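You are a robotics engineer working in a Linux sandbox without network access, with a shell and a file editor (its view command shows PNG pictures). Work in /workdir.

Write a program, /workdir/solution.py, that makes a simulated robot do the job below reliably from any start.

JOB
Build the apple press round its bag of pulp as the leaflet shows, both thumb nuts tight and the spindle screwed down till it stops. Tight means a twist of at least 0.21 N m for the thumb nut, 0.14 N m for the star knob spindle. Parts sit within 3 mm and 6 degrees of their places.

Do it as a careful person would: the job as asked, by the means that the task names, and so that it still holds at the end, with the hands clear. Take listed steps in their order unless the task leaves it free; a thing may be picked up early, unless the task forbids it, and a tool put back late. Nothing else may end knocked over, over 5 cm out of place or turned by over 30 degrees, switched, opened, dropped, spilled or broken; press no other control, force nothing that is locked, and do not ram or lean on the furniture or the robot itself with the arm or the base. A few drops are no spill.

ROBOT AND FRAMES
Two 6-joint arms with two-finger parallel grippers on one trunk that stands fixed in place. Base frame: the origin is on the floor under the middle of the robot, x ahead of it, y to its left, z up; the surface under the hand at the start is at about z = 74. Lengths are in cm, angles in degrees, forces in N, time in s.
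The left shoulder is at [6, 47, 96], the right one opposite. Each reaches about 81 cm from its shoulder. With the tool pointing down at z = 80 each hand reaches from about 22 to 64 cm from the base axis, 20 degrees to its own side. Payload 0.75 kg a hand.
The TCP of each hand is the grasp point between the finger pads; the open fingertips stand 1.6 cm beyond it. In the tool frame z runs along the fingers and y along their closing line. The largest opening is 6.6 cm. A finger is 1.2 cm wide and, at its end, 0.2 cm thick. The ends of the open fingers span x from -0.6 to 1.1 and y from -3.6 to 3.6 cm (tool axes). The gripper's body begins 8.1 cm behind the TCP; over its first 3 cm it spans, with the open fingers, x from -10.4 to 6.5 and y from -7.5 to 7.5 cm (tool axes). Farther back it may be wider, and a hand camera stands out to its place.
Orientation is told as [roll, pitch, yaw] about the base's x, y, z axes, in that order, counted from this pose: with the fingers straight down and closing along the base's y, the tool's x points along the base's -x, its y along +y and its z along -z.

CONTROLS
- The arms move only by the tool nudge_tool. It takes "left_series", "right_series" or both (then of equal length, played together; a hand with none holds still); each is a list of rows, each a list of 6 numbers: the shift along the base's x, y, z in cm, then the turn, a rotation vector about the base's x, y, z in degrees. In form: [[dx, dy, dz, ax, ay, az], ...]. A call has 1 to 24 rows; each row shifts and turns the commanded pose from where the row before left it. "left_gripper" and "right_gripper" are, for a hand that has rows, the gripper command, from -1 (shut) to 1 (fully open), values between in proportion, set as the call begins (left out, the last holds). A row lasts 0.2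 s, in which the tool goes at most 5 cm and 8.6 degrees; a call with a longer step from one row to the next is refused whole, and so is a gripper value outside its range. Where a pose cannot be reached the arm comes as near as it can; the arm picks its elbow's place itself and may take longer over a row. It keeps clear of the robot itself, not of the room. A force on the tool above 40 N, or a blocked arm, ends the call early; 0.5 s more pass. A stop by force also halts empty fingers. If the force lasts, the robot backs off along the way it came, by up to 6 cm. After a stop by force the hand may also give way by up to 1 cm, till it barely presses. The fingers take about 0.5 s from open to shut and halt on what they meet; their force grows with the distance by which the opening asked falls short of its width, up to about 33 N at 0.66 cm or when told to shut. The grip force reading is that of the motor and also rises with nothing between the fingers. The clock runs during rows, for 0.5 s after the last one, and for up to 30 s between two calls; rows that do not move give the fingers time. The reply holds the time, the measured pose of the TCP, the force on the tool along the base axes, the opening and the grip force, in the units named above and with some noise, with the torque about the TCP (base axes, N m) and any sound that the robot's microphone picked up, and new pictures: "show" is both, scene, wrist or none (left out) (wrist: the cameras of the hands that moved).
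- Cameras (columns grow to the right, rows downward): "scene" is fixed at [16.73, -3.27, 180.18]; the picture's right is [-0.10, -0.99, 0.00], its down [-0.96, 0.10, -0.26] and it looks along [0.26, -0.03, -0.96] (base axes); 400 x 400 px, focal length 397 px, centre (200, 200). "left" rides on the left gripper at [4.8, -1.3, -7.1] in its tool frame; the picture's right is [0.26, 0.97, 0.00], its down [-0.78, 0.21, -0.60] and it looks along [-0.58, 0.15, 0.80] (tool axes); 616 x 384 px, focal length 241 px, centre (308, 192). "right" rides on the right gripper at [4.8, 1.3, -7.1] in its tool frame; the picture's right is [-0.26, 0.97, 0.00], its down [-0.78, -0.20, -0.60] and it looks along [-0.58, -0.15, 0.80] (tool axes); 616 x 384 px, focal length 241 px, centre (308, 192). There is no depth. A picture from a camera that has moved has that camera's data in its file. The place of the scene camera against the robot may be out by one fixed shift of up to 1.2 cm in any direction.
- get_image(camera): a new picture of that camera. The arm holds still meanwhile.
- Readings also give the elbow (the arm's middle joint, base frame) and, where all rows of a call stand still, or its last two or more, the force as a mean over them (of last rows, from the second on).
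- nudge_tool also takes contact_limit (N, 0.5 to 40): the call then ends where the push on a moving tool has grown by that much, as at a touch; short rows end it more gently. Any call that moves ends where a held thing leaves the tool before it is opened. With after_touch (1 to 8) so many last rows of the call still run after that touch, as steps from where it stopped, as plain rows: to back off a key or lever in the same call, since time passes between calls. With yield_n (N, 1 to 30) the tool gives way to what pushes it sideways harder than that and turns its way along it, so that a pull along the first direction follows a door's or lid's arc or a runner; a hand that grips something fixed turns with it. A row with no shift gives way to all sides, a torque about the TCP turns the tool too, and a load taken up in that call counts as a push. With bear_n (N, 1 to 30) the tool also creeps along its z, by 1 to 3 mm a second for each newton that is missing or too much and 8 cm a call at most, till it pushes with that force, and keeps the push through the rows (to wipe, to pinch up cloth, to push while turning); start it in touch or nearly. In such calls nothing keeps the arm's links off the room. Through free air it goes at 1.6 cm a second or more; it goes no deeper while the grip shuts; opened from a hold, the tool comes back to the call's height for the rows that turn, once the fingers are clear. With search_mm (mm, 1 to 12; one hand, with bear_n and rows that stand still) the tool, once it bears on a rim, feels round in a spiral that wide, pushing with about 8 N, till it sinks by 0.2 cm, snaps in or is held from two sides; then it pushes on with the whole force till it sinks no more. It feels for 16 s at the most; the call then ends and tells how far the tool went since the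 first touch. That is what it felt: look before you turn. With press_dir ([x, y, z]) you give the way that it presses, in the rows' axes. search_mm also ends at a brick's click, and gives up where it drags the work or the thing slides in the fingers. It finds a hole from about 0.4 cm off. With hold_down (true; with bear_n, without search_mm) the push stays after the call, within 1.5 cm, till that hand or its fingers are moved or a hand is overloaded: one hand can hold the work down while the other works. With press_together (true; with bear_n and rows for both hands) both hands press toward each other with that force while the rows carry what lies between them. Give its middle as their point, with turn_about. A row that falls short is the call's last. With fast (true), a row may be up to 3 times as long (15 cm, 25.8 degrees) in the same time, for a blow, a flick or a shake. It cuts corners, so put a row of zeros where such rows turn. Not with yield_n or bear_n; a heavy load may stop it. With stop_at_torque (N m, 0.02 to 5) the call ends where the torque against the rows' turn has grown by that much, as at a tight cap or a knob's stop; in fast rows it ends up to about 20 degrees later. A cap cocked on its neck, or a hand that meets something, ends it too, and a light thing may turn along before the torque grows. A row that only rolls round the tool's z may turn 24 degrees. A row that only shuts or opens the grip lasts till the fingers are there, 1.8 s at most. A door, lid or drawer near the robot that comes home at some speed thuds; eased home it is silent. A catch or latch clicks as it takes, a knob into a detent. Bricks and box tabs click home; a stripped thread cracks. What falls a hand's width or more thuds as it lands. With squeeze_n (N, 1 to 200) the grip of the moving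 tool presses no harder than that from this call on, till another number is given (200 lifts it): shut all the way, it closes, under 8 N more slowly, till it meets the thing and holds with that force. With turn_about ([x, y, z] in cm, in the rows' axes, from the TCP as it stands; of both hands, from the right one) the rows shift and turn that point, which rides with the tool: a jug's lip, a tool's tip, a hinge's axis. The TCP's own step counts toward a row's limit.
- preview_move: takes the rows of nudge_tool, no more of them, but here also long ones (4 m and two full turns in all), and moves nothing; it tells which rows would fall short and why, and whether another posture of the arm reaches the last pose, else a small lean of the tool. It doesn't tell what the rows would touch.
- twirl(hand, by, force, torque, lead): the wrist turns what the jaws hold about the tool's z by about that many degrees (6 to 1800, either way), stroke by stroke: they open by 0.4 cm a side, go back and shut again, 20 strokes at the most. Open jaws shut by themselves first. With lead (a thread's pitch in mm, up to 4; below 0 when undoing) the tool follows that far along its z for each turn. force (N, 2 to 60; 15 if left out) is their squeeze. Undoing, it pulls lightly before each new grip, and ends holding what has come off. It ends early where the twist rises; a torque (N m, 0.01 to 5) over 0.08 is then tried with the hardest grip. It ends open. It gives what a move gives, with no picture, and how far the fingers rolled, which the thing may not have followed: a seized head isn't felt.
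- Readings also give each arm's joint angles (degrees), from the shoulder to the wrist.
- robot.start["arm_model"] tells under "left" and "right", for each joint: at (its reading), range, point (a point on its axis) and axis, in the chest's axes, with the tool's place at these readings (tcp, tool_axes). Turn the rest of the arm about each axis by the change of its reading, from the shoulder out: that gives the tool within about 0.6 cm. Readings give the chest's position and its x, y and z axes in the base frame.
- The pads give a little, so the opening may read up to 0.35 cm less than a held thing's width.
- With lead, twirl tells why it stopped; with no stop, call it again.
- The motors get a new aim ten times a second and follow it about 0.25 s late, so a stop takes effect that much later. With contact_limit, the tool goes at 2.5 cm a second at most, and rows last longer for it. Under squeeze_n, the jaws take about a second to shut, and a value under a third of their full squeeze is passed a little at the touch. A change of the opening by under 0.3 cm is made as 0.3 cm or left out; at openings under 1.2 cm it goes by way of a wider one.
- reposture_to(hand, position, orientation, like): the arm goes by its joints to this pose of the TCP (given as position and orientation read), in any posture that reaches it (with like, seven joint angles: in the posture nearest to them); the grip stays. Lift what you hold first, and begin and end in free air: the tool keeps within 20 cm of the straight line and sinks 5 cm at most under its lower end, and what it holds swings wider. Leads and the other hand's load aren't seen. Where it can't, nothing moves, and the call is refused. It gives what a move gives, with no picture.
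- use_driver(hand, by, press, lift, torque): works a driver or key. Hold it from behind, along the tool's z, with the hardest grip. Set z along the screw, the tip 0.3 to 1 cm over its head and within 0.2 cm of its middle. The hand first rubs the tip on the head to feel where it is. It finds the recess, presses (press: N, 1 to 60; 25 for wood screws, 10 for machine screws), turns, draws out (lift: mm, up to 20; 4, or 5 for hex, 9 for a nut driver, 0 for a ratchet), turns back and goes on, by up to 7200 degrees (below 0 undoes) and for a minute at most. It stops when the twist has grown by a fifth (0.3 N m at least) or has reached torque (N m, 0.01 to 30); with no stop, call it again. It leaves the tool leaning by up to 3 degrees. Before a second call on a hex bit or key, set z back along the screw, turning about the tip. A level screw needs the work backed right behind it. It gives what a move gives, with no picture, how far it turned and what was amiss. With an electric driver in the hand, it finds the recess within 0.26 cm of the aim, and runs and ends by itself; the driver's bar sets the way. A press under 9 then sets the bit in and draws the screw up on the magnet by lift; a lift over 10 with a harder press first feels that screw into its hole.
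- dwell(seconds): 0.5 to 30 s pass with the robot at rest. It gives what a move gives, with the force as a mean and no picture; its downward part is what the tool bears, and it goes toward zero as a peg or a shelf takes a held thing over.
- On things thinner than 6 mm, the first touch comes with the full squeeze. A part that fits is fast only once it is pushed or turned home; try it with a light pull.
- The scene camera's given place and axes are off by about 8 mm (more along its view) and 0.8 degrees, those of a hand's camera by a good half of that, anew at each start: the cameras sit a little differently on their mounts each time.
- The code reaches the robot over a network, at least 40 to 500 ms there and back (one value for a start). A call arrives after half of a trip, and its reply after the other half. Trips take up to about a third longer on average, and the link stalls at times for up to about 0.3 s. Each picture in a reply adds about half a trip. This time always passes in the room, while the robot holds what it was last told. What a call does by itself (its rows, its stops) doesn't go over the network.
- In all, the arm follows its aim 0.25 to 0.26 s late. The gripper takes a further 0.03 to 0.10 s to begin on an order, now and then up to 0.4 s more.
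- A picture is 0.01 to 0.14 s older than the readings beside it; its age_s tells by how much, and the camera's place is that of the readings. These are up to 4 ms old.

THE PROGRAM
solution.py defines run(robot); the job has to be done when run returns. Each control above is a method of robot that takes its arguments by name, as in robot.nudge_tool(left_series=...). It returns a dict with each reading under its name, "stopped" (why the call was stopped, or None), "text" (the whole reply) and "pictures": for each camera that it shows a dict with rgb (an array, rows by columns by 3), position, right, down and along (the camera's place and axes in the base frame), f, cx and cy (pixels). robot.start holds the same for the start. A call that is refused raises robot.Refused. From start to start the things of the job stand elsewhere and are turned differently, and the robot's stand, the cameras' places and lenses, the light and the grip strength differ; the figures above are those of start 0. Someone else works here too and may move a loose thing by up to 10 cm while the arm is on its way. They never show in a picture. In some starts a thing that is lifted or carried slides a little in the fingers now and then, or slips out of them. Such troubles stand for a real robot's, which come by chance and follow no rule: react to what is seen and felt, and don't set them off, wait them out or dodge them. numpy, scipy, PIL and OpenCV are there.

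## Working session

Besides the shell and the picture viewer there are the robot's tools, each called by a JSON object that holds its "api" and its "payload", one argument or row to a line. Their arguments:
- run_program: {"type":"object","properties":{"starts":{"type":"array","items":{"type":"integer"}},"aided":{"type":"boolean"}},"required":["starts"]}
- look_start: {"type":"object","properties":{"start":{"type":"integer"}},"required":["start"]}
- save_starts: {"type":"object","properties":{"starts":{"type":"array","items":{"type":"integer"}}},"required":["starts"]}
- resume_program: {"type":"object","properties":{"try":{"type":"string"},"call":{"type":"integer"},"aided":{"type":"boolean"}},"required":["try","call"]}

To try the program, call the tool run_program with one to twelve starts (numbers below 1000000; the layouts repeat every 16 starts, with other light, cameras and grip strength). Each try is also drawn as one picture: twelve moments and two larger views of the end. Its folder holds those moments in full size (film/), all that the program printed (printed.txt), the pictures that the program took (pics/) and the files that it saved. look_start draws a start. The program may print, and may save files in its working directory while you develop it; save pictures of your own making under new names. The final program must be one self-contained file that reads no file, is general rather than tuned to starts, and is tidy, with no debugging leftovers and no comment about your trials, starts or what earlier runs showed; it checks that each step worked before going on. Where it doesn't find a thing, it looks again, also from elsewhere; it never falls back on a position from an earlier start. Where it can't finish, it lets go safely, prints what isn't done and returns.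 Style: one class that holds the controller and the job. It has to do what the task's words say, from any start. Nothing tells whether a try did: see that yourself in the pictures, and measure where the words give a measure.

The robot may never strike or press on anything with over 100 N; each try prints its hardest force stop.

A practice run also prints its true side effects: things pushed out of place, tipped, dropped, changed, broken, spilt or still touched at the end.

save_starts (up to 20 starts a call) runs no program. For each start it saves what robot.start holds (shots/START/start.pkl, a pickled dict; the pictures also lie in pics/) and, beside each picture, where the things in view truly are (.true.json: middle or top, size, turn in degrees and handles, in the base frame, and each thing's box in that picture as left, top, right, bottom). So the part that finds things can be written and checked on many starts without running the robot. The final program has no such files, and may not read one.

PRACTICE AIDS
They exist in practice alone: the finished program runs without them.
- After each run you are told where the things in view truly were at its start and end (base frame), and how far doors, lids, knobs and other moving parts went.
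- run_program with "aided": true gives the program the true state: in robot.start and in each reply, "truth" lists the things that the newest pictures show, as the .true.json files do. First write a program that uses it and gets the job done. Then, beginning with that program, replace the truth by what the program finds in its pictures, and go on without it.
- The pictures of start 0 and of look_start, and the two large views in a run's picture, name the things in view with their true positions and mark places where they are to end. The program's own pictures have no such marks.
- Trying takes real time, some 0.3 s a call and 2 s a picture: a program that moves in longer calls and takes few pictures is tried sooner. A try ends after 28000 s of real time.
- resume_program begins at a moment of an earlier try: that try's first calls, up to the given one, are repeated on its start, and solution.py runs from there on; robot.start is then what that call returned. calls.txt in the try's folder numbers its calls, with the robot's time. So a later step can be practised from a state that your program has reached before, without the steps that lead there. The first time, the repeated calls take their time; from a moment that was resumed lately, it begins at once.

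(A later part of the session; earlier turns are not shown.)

View /workdir/v/m.png

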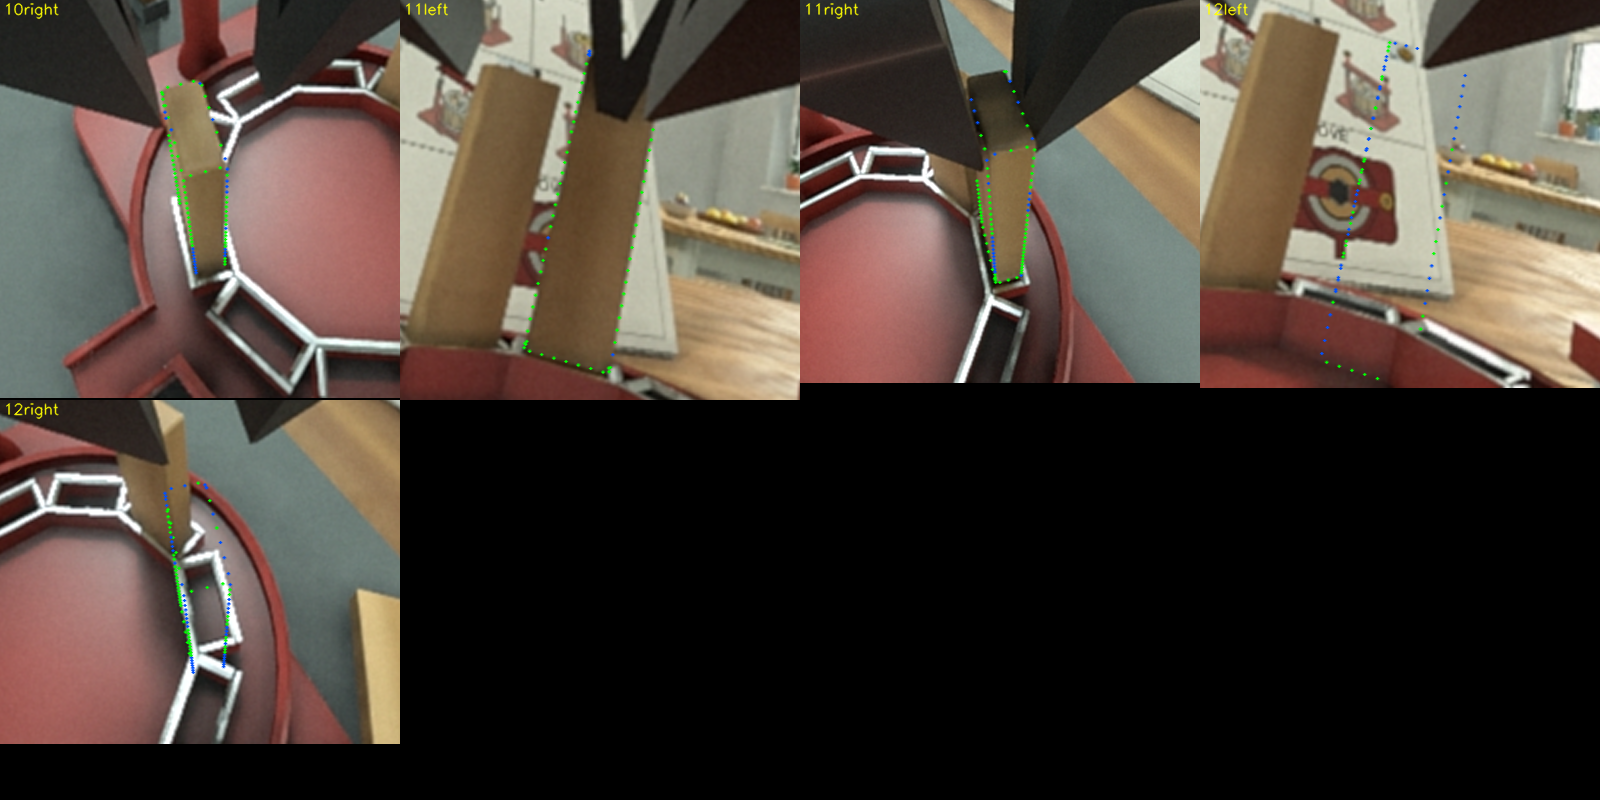

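```bash
cd /workdir && ls && wc -l src/*.py && cat build.sh && cat src/a_geom.py
```

```text
__pycache__
ba.py
build.sh
cal2.pkl
cal3.pkl
cal5.pkl
cal5.py
cal6.py
crop.py
dev.py
devrun.py
eng.py
kin.py
lg
mont.py
old
pics
plot.py
press.py
runs
shapefit.py
shots
show.py
solution.py
src
start0
sv.py
t1.py
t2.py
t3.py
t4.py
t5.py
t6.py
v
v0.pkl
viz.py
  278 src/a_geom.py
  141 src/b_vision.py
   90 src/c_arm.py
   85 src/d_kit.py
  402 src/e_ctl.py
  111 src/f_fine.py
  129 src/g_hand.py
 1236 total
#!/bin/bash
cd /workdir && cat src/[a-z]_*.py > press.py
"""Builds the apple press round its bag of pulp.

Lengths are in cm and angles in degrees. Poses are 4 x 4 matrices in the press frame: its origin
is on the table top under the middle of the press, z is up and the spout points along -x.
"""
from types import SimpleNamespace as Rec

import cv2
import numpy as np
from scipy.spatial.distance import cdist
from scipy.spatial.transform import Rotation

X, Y, Z = 0, 1, 2
EYE = np.eye(4)
inv, norm = np.linalg.inv, np.linalg.norm


# ---------------------------------------------------------------- rigid motions

def spin(axis, degrees):
    angle, i, j = np.radians(degrees), (axis + 1) % 3, (axis + 2) % 3
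    pose = np.zeros(np.shape(angle) + (4, 4)) + EYE
    pose[..., i, i] = pose[..., j, j] = np.cos(angle)
    pose[..., j, i], pose[..., i, j] = np.sin(angle), -np.sin(angle)
    return pose


def shift(x=0.0, y=0.0, z=0.0):
    pose = np.zeros(np.broadcast(x, y, z).shape + (4, 4)) + EYE
    pose[..., 0, 3], pose[..., 1, 3], pose[..., 2, 3] = x, y, z
    return pose


def motion(six):
    """The pose with this shift and rotation vector."""
    six = np.array(six, float)
    pose = shift(six[..., 0], six[..., 1], six[..., 2])
    pose[..., :3, :3] = Rotation.from_rotvec(six[..., 3:], degrees=True).as_matrix()
    return pose


def six_of(pose):
    turn = Rotation.from_matrix(pose[..., :3, :3]).as_rotvec(degrees=True)
    return np.concatenate([pose[..., :3, 3], turn], -1)


def step_between(start, end):
    """Shift and rotation vector from one pose to another, along the outer axes."""
    turn = six_of(end @ inv(start))[..., 3:]
    return np.concatenate([end[..., :3, 3] - start[..., :3, 3], turn], -1)


def stepped(pose, six):
    """The pose shifted, and turned about its own origin, along the outer axes."""
    out = motion(six) @ pose
    out[..., :3, 3] = pose[..., :3, 3] + np.asarray(six)[..., :3]
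    return out


def moved(pose, points):
    return points @ pose[..., :3, :3].swapaxes(-1, -2) + pose[..., None, :3, 3]


def grid(*axes):
    return np.stack(np.meshgrid(*axes, indexing="ij"), -1).reshape(-1, len(axes)).astype(float)


def span(half, step):
    """Evenly spaced values from -half to half, zero among them."""
    count = int(round(half / step))
    return np.arange(-count, count + 1) * step


def unit(vectors):
    return vectors / (norm(vectors, axis=-1, keepdims=True) + 1e-12)


def angle_between(a, b):
    return np.degrees(np.arccos(np.clip((unit(a) * unit(b)).sum(-1), -1, 1)))


def pointing(heading, tilt):
    """Tool orientation: the fingers lean from straight down toward `heading`, camera below."""
    return spin(Z, heading) @ spin(Y, 180.0 - np.asarray(tilt))


# ---------------------------------------------------------------- solids
# A shape is a list of solids. The same solids give the edges that the cameras look for, hide
# what lies behind them and keep the arms clear.

def along(a, b, step):
    """Points on the line from a to b, and its direction at each."""
    a, b = np.array(a, float), np.array(b, float)
    count = max(1, int(norm(b - a) / step))
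    part = (np.arange(count)[:, None] + 0.5) / count
    return np.hstack([a + (b - a) * part, np.tile(unit(b - a), (count, 1))])


def ring(radius, z, step):
    count = max(10, int(2 * np.pi * radius / step))
    angle = 2 * np.pi * (np.arange(count) + 0.5) / count
    cos, sin = np.cos(angle), np.sin(angle)
    return np.c_[radius * cos, radius * sin, z + 0 * cos, -sin, cos, 0 * cos]


def wires(lines, step=0.5):
    """Edges without a body."""
    edges = np.vstack([along(a, b, step) for a, b in lines])
    return Rec(kind="wires", pose=EYE, edges=edges)


def slab(z0, low, z1, high=None, step=0.5):
    """A box or wedge with the sections (x0, x1, y0, y1) at z0 and z1. Step 0: no edges."""
    low = np.array(low, float)
    high = low if high is None else np.array(high, float)
    corners = np.array([[s[i], s[j], z] for s, z in ((low, z0), (high, z1))
                        for i, j in ((0, 2), (1, 2), (1, 3), (0, 3))])
    planes = np.zeros((6, 4))
    for k, lean in enumerate((high - low) / (z1 - z0)):
        planes[k, [k // 2, 2, 3]] = np.array([1, -lean, lean * z0 - low[k]]) / np.hypot(1, lean)
    planes[4:, 2:] = [[1, -z0], [1, -z1]]
    planes[::2] *= -1
    pairs = [pair for k in range(4) for pair in
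             ((k, (k + 1) % 4), (k + 4, (k + 1) % 4 + 4), (k, k + 4))] if step else []
    edges = [along(corners[a], corners[b], step) for a, b in pairs]
    middle = corners.mean(0)
    return Rec(kind="slab", pose=EYE, planes=planes, corners=corners, middle=middle, step=step,
               size=norm(corners - middle, axis=1).max(),
               edges=np.vstack(edges + [np.zeros((0, 6))]))


def box(dx, dy, z0, z1, x=0.0, y=0.0, step=0.5):
    return slab(z0, (x - dx / 2, x + dx / 2, y - dy / 2, y + dy / 2), z1, step=step)


def drum(radius, z0, z1, bore=0.0, top=None, ends=(0, 1), step=0.4):
    """A cylinder, tube or cone about z; `ends` tells which of its rims show as edges."""
    radii = (radius, radius if top is None else top)
    rims = [ring(r, (z0, z1)[end], step) for end in ends if step for r in (radii[end], bore) if r]
    corners = grid(*[(-max(radii), max(radii))] * 2, (z0, z1))
    return Rec(kind="drum", pose=EYE, radii=radii, bore=bore, z0=z0, z1=z1, corners=corners,
               middle=corners.mean(0), size=np.hypot(max(radii), (z1 - z0) / 2), step=step,
               smooth=False,
               edges=np.vstack(rims + [np.zeros((0, 6))]))


def lathe(profile, step=0.5):
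    """A smooth body of revolution from (radius, z) pairs; only its contour shows as an edge."""
    shape = [drum(r0, z0, z1, top=r1, ends=(0,), step=step)
             for (r0, z0), (r1, z1) in zip(profile, profile[1:])]
    for solid in shape:
        solid.smooth = True
    return shape


def placed(shape, pose):
    return [Rec(**{**vars(solid), "pose": pose @ solid.pose}) for solid in shape]


def skin(shape, step):
    """Points all over the surface of a shape."""
    def spread(length):
        return np.linspace(0, 1, int(np.ceil(length / step)) + 1)

    out = []
    for solid in shape:
        if solid.kind == "slab":
            c = solid.corners
            u, v, w = grid(*[spread(max(norm(c[k] - c[0]), norm(c[6] - c[m])))
                             for k, m in ((1, 7), (3, 5), (4, 2))]).T[..., None]
            outer = ((u % 1 == 0) | (v % 1 == 0) | (w % 1 == 0))[:, 0]
            low, high = [a + (b - a) * u + (d - a) * v for a, b, _, d in (c[:4], c[4:])]
            out.append(moved(solid.pose, (low + (high - low) * w)[outer]))
        elif solid.kind == "drum":
            for part in spread(solid.z1 - solid.z0):
                outer = np.interp(part, (0, 1), solid.radii)
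                inner = solid.bore if part % 1 == 0 else outer
                for radius in inner + (outer - inner) * spread(outer - inner):
                    points = ring(radius, solid.z0 + part * (solid.z1 - solid.z0), step)[:, :3]
                    out.append(moved(solid.pose, points))
    return np.vstack(out)


def distance(shape, points, cap):
    """How far each point is from the shape (negative inside), up to `cap`."""
    out = np.full(len(points), float(cap))
    low, high = points.min(0) - cap, points.max(0) + cap
    columns = points.T.copy()
    for solid in shape:
        if solid.kind == "wires":
            continue
        corners = moved(solid.pose, solid.corners)
        first, last = corners.min(0), corners.max(0)
        if (first > high).any() or (last < low).any():
            continue
        near = np.flatnonzero((columns[Z] < last[Z] + cap) & (abs(
            columns[Y] - (first[Y] + last[Y]) / 2) < (last[Y] - first[Y]) / 2 + cap))
        near = near[(columns[X, near] > first[X] - cap) & (columns[X, near] < last[X] + cap)]
        if not len(near):
            continue
        local = (points[near] - solid.pose[:3, 3]) @ solid.pose[:3, :3]
        if solid.kind == "slab":
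            over = solid.planes[:, :3] @ local.T + solid.planes[:, 3:]
            over = np.maximum(over[::2], over[1::2])
        else:
            radial, z = np.hypot(local[:, 0], local[:, 1]), local[:, 2]
            side = radial - np.interp(z, (solid.z0, solid.z1), solid.radii)
            side = np.maximum(side, solid.bore - radial) if solid.bore else side
            over = np.array([side, np.maximum(solid.z0 - z, z - solid.z1)])
        gap = norm(np.maximum(over, 0), axis=0) + np.minimum(over.max(0), 0)
        out[near] = np.minimum(out[near], gap)
    return out


def hidden(shape, eye, points, shrink=0.04):
    """Which points the shape hides from the eye."""
    out = np.zeros(len(points), bool)
    solids = [solid for solid in shape if solid.kind != "wires"]
    if not solids or not len(points):
        return out
    rays = points - eye
    middles = np.array([s.pose[:3, :3] @ s.middle + s.pose[:3, 3] for s in solids]) - eye
    sizes = np.array([s.size for s in solids])[:, None]
    ahead = middles @ unit(rays).T
    close = ((middles ** 2).sum(1)[:, None] - ahead ** 2 < sizes ** 2) & (
        ahead - sizes < norm(rays, axis=1))
    for k in np.flatnonzero(close.any(1)):
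        solid, which = solids[k], np.flatnonzero(close[k] & ~out)
        start = (eye - solid.pose[:3, 3]) @ solid.pose[:3, :3]
        out[which] = crosses(solid, start, rays[which] @ solid.pose[:3, :3], shrink)
    return out


def crosses(solid, start, rays, shrink):
    """Whether the stretches from `start` to `start + rays` pass through the solid."""
    with np.errstate(all="ignore"):
        if solid.kind == "slab":
            rate = solid.planes[:, :3] @ rays.T
            at = -(solid.planes[:, :3] @ start + solid.planes[:, 3] + shrink)[:, None] / rate
            return np.where(rate < 0, at, 0).max(0) < np.where(rate >= 0, at, 1).min(0).clip(None, 1)

        def within(radius):
            a, b = (rays[:, :2] ** 2).sum(1), rays[:, :2] @ start[:2]
            root = np.sqrt(b * b - a * (start[:2] @ start[:2] - radius ** 2))
            return (-b - root) / a, (-b + root) / a

        caps = (np.array([[solid.z0 + shrink], [solid.z1 - shrink]]) - start[2]) / rays[:, 2]
        enter, leave = within(min(solid.radii) - shrink)
        enter = np.maximum(enter, caps.min(0)).clip(0, None)
        leave = np.minimum(leave, caps.max(0)).clip(None, 1)
        if not solid.bore:
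            return enter < leave
        first, last = within(solid.bore + shrink)
        return (enter < leave) & ~((first < enter) & (leave < last))


def outline(shape, eye):
    """Points and directions of all edges of a shape, with the flanks of round solids."""
    out, faced = [], None
    for solid in shape:
        edges = [solid.edges]
        if solid.kind == "drum" and solid.step:
            x, y, z = (eye - solid.pose[:3, 3]) @ solid.pose[:3, :3]
            (r0, r1), z0, z1 = solid.radii, solid.z0, solid.z1
            level = r0 + (r1 - r0) * (z - z0) / (z1 - z0)
            if solid.smooth:
                facing = solid.edges[:, :2] @ (x, y) / r0
                below = np.full(len(facing), z < z0) if faced is None else facing > faced
                edges, faced = [solid.edges[below != (facing > level)]], level
            cos = level / (np.hypot(x, y) + 1e-9)
            for side in (-1, 1) if abs(cos) < 1 else ():
                angle = np.arctan2(y, x) + side * np.arccos(cos)
                u, v = np.cos(angle), np.sin(angle)
                edges.append(along((r0 * u, r0 * v, z0), (r1 * u, r1 * v, z1), solid.step))
        edges = np.vstack(edges)
        out.append(np.hstack([moved(solid.pose, edges[:, :3]), edges[:, 3:] @ solid.pose[:3, :3].T]))
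    return np.vstack(out)
```

```bash
cd /workdir && cat src/b_vision.py src/c_arm.py
```

```text
# ---------------------------------------------------------------- pictures

def view_of(picture):
    """A picture with its camera's pose (as read, in the base frame)."""
    pose = shift(*picture["position"])
    u, _, v = np.linalg.svd(np.c_[picture["right"], picture["down"], picture["along"]])
    pose[:3, :3] = u @ v
    rgb = np.asarray(picture["rgb"]).astype(np.float32)
    return Rec(rgb=rgb, tone=16 * np.sqrt(cv2.GaussianBlur(rgb, (0, 0), 0.6) + 4), pose=pose,
               f=picture["f"], centre=np.array([picture["cx"], picture["cy"]]) - 0.5,
               robot=[], maps={})


def project(view, points):
    local = (points - view.pose[:3, 3]) @ view.pose[:3, :3]
    return local[..., :2] / local[..., 2:].clip(1e-3, None) * view.f + view.centre


def in_frame(view, pixels, margin=3):
    size = np.array(view.rgb.shape[1::-1])
    return ((pixels > margin) & (pixels < size - 1 - margin)).all(-1)


def sample(image, pixels):
    """The image's values at a 2-D array of pixel places."""
    return cv2.remap(image, pixels.astype(np.float32), None, cv2.INTER_LINEAR,
                     borderMode=cv2.BORDER_REPLICATE)


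def in_sight(view, points, others):
    """Which points the view shows, clear of the other things and of the robot."""
    eye = view.pose[:3, 3]
    seen = in_frame(view, project(view, points))
    seen[seen] = ~hidden(view.robot, eye, points[seen], -0.06)
    seen[seen] = ~hidden(others, eye, points[seen])
    return seen


def seen_edges(view, shape, others):
    edges = outline(shape, view.pose[:3, 3])
    edges = edges[in_sight(view, edges[:, :3], shape + others)]
    return edges[angle_between(edges[:, 3:], edges[:, :3] - view.pose[:3, 3]) % 172 > 8]


def edge_normals(view, edges):
    pixels = project(view, edges[:, :3])
    tangent = unit(project(view, edges[:, :3] + 0.01 * edges[:, 3:]) - pixels)
    return pixels, tangent[:, ::-1] * (-1, 1)


def nearest_edge(view, pixels, normals, reach):
    """Offset (px) along each normal to the likeliest edge in the picture, and its contrast."""
    offsets = span(2.5 * reach + 1.5, 0.5)
    line = pixels[:, None] + offsets[:, None] * normals[:, None]
    aside = 1.2 * normals[:, None, ::-1] * (1, -1)
    colour = sum(sample(view.tone, line + k * aside) for k in (-1, 0, 1)) / 3
    slope = norm(colour[:, 2:] - colour[:, :-2], axis=2)
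    before, here, after = slope[:, :-2], slope[:, 1:-1], slope[:, 2:]
    offsets = offsets[2:-2] + 0.25 * (before - after) / np.minimum(before - 2 * here + after, -1e-6)
    contrast = np.where((here > before) & (here >= after) & (here > 3), here, 0)
    offsets = np.where(contrast > 0, offsets, 0)
    best = (np.sqrt(contrast) * np.exp(-0.35 * (offsets / reach) ** 2)).argmax(1)
    return offsets[np.arange(len(best)), best], contrast[np.arange(len(best)), best]


def align(shape, frame, views, others, doubt, reaches=(3, 2, 1.5, 1, 1)):
    """The small motion that lays the shape's edges on those in the views.

    `doubt` is how far the shape may be off, along and about the axes of `frame`. The result
    also tells the share of edges that were met and how firmly the pictures fix the motion.
    """
    prior = np.diag(1.0 / np.square(doubt))
    six, start, sets = np.zeros(6), EYE, []
    for k, reach in enumerate([*reaches, reaches[-1]]):
        now = frame @ motion(six)
        if k in (0, len(reaches) - 2):
            start = now
            sets = [seen_edges(v, placed(shape, now @ inv(frame)), others) for v in views]
        carry = now @ inv(start)
        firmness, pull, met = np.zeros((6, 6)), np.zeros(6), [np.zeros(0)]
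        for view, edges in zip(views, sets):
            if not len(edges):
                continue
            edges = np.hstack([moved(carry, edges[:, :3]), edges[:, 3:] @ carry[:3, :3].T])
            pixels, normals = edge_normals(view, edges)
            offset, contrast = nearest_edge(view, pixels, normals, reach)
            depth = (edges[:, :3] - view.pose[:3, 3]) @ view.pose[:3, 2]
            inward = -(normals * (pixels - view.centre)).sum(1)
            rate = np.c_[view.f * normals, inward] / depth[:, None] @ view.pose[:3, :3].T
            lever = np.cross(edges[:, :3] - now[:3, 3], rate) * np.pi / 180
            rows = np.hstack([rate @ now[:3, :3], lever @ now[:3, :3]])
            weight = np.clip(contrast / 15, 0, 1) / (1 + (offset / (0.6 * reach)) ** 2) / reach
            firmness += rows.T @ (rows * weight[:, None])
            pull += rows.T @ (weight * offset)
            met.append(np.clip(contrast / 8, 0, 1) * np.exp(-0.5 * (offset / 0.8) ** 2))
        if k < len(reaches):
            six = six_of(motion(six) @ motion(np.linalg.solve(firmness + prior, pull - prior @ six)))
    met = np.concatenate(met)
    return Rec(change=now @ inv(frame), six=six, firmness=firmness, count=len(met),
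               share=met.sum() / (len(met) + 5))


def edge_maps(view, blur):
    """How strong an edge runs near each pixel, for eight directions of its normal."""
    if blur not in view.maps:
        smooth = cv2.GaussianBlur(view.tone, (0, 0), 0.7)
        dx, dy = [cv2.Sobel(smooth, -1, *order, scale=1 / 8) for order in ((1, 0), (0, 1))]
        xx, xy, yy = (dx * dx).sum(2), (dx * dy).sum(2), (dy * dy).sum(2)
        lead, strength = np.arctan2(2 * xy, xx - yy), np.sqrt(xx + yy)
        strength = np.clip((strength - 2) / 8, 0, 1)
        maps = []
        for k in range(8):
            one = strength * np.clip(np.cos(lead - k * np.pi / 4), 0, 1) ** 4
            one = cv2.GaussianBlur(one.astype(np.float32), (0, 0), blur)
            maps.append(np.pad(one - cv2.blur(one, (12 * blur + 1,) * 2), 1))
        view.maps[blur] = np.array(maps, np.float16)
    return view.maps[blur]


def search(shape, poses, shifts, views, others, blur=1, keep=3, most=150):
    """The best few of these poses, each tried with all these shifts, by the edges in the views."""
    found = []
    for pose in poses:
        score, count = np.zeros(len(shifts)), 20
        for view in views:
            edges = seen_edges(view, placed(shape, pose), others)
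            edges = edges[::len(edges) // most + 1]
            normals = edge_normals(view, edges)[1]
            way = np.round(np.arctan2(normals[:, 1], normals[:, 0]) * 8 / np.pi).astype(int) % 8
            maps = edge_maps(view, blur)
            pixels = project(view, edges[:, :3] + shifts[:, None]) + 1.5
            column, row = [pixels[..., k].clip(0, maps.shape[2 - k] - 1).astype(int) for k in (0, 1)]
            score += maps[way, row, column].sum(1, dtype=float)
            count += len(edges)
        for _ in range(2):
            best = score.argmax()
            found.append((score[best] / count, shift(*shifts[best]) @ pose))
            score[norm(shifts - shifts[best], axis=1) < 0.6] = -np.inf
    return [pose for _, pose in sorted(found, key=lambda pair: -pair[0])[:keep]]


# ---------------------------------------------------------------- the arms

SIDE = {"left": -1, "right": 1}
OTHER = {"left": "right", "right": "left"}
OPEN = 6.6
TIP = np.array([0.25, 0.0, 1.55])
JOINT_LOW = np.array([-40, -70, 24, -160, 12, -166])
JOINT_HIGH = np.array([110, 66, 160, 160, 120, 166])
FRICTION = np.array([0.23, 0.72, 0.45, 0.15, 0.12, 0.3])
FINGER_CORNERS = np.array([
    [-0.239, -0.018, 1.509], [0.743, 0.0, 1.552], [0.089, 0.193, -0.249], [1.741, 0.618, -3.797],
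    [0.942, 0.579, -4.281], [-2.4, 0.588, -4.574], [1.659, 2.112, -2.962], [0.677, 0.196, 1.649],
    [-1.19, 0.534, -3.901]])
FINGER = [slab(-4.2, (-2.3, 1.85, 0.58, 2.6), 1.6, (-0.23, 0.75, 0.0, 0.2), step=0),
          slab(-8.0, (-2.5, 3.3, 0.5, 2.6), -5.0, step=0),
          slab(-5.0, (-2.55, 3.0, 0.6, 2.6), -3.9, (-2.2, 1.8, 0.6, 2.5), step=0)]
PALM = [slab(-11.0, (-3.7, 3.3, -7.5, 7.5), -7.6, step=0),
        slab(-14.3, (-11.2, -3.7, -2.2, 2.2), -9.3, step=0),
        slab(-15.0, (-3.7, 2.5, -2.4, 2.4), -11.0, step=0)]
LINK_RADIUS = 4.2


def shoulder(hand):
    return shift(6, -47 * SIDE[hand], 96)


def chain(hand, joints):
    """Poses of the elbow and the tool, from the shoulder, at these six joint readings."""
    q, side = np.moveaxis(np.asarray(joints, float), -1, 0), SIDE[hand]
    elbow = spin(Z, side * q[0]) @ spin(Y, q[1]) @ shift(6, 0, 30) @ spin(Y, q[2] - 90)
    wrist = elbow @ shift(30) @ spin(X, side * q[3]) @ spin(Y, q[4]) @ spin(X, side * q[5])
    return elbow, wrist @ shift(20) @ spin(Y, 90)


def unchain(hand, tool):
    """The joint readings for tool poses given from the shoulder; NaN where out of reach."""
    wrist, upper, bend = tool[..., :3, 3] - 20 * tool[..., :3, 2], np.hypot(30, 6), np.arctan2(6, 30)
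    with np.errstate(invalid="ignore"):
        knee = np.arccos(((wrist ** 2).sum(-1) - upper ** 2 - 900) / (60 * upper))
    rise = np.arctan2(np.hypot(wrist[..., 0], wrist[..., 1]), wrist[..., 2])
    q0, q1, q2 = np.degrees([np.arctan2(wrist[..., 1], wrist[..., 0]), rise - bend - np.arctan2(
        30 * np.sin(knee), upper + 30 * np.cos(knee)), knee + bend])
    w = spin(Y, 90 - q1 - q2) @ spin(Z, -q0) @ tool @ spin(Y, -90)
    q3, q4, q5 = np.degrees([np.arctan2(w[..., 1, 0], -w[..., 2, 0]),
                             np.arccos(w[..., 0, 0].clip(-1, 1)),
                             np.arctan2(w[..., 0, 1], w[..., 0, 2])])
    side = SIDE[hand]
    return np.stack([side * q0, q1, q2, side * q3, q4, side * q5], -1)


def slack(joints):
    """How many degrees the joints stay inside their working range (-99: out of reach)."""
    room = np.minimum(joints - JOINT_LOW, JOINT_HIGH - joints).min(-1)
    return np.nan_to_num(room, nan=-99.0)


def sag(joints):
    """Command minus reading, in the middle of each joint's friction band."""
    lean = np.radians(np.asarray(joints)[..., 1:2] + 10)
    return (-0.75 - 1.05 * np.sin(lean)) * np.eye(6)[1] + (0, 0, -0.35, 0, 0, 0)


def camera_mount(hand):
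    side = SIDE[hand]
    return shift(4.8, 1.265 * side, -7.08) @ spin(Z, 14.8 * side) @ spin(Y, -36.64) @ spin(Z, 90)


def mirrored(shape, width):
    """Both fingers at this opening, from the shape of one."""
    one = placed(shape, shift(y=width / 2))
    return one + placed(one, np.diag([1.0, -1, 1, 1]))


def finger_edges(width):
    pairs = (0, 1), (0, 5), (7, 6), (1, 3), (2, 4), (2, 8)
    return mirrored([wires([FINGER_CORNERS[list(pair)] for pair in pairs], 0.25)], width)


def camera_body(hand):
    return [box(2.3, 2.2, -9.6, -7.0, 5.45, 1.3 * SIDE[hand], step=0)]


def link(start, end):
    """A stretch of the arm between two points."""
    pose, way = shift(*start), unit(end - start)
    across = unit(np.cross(way, (0.3, 0.5, 0.8)))
    pose[:3, :3] = np.c_[across, np.cross(way, across), way]
    return placed([drum(LINK_RADIUS, -1.5, norm(end - start) + 1.5, step=0)], pose)
```

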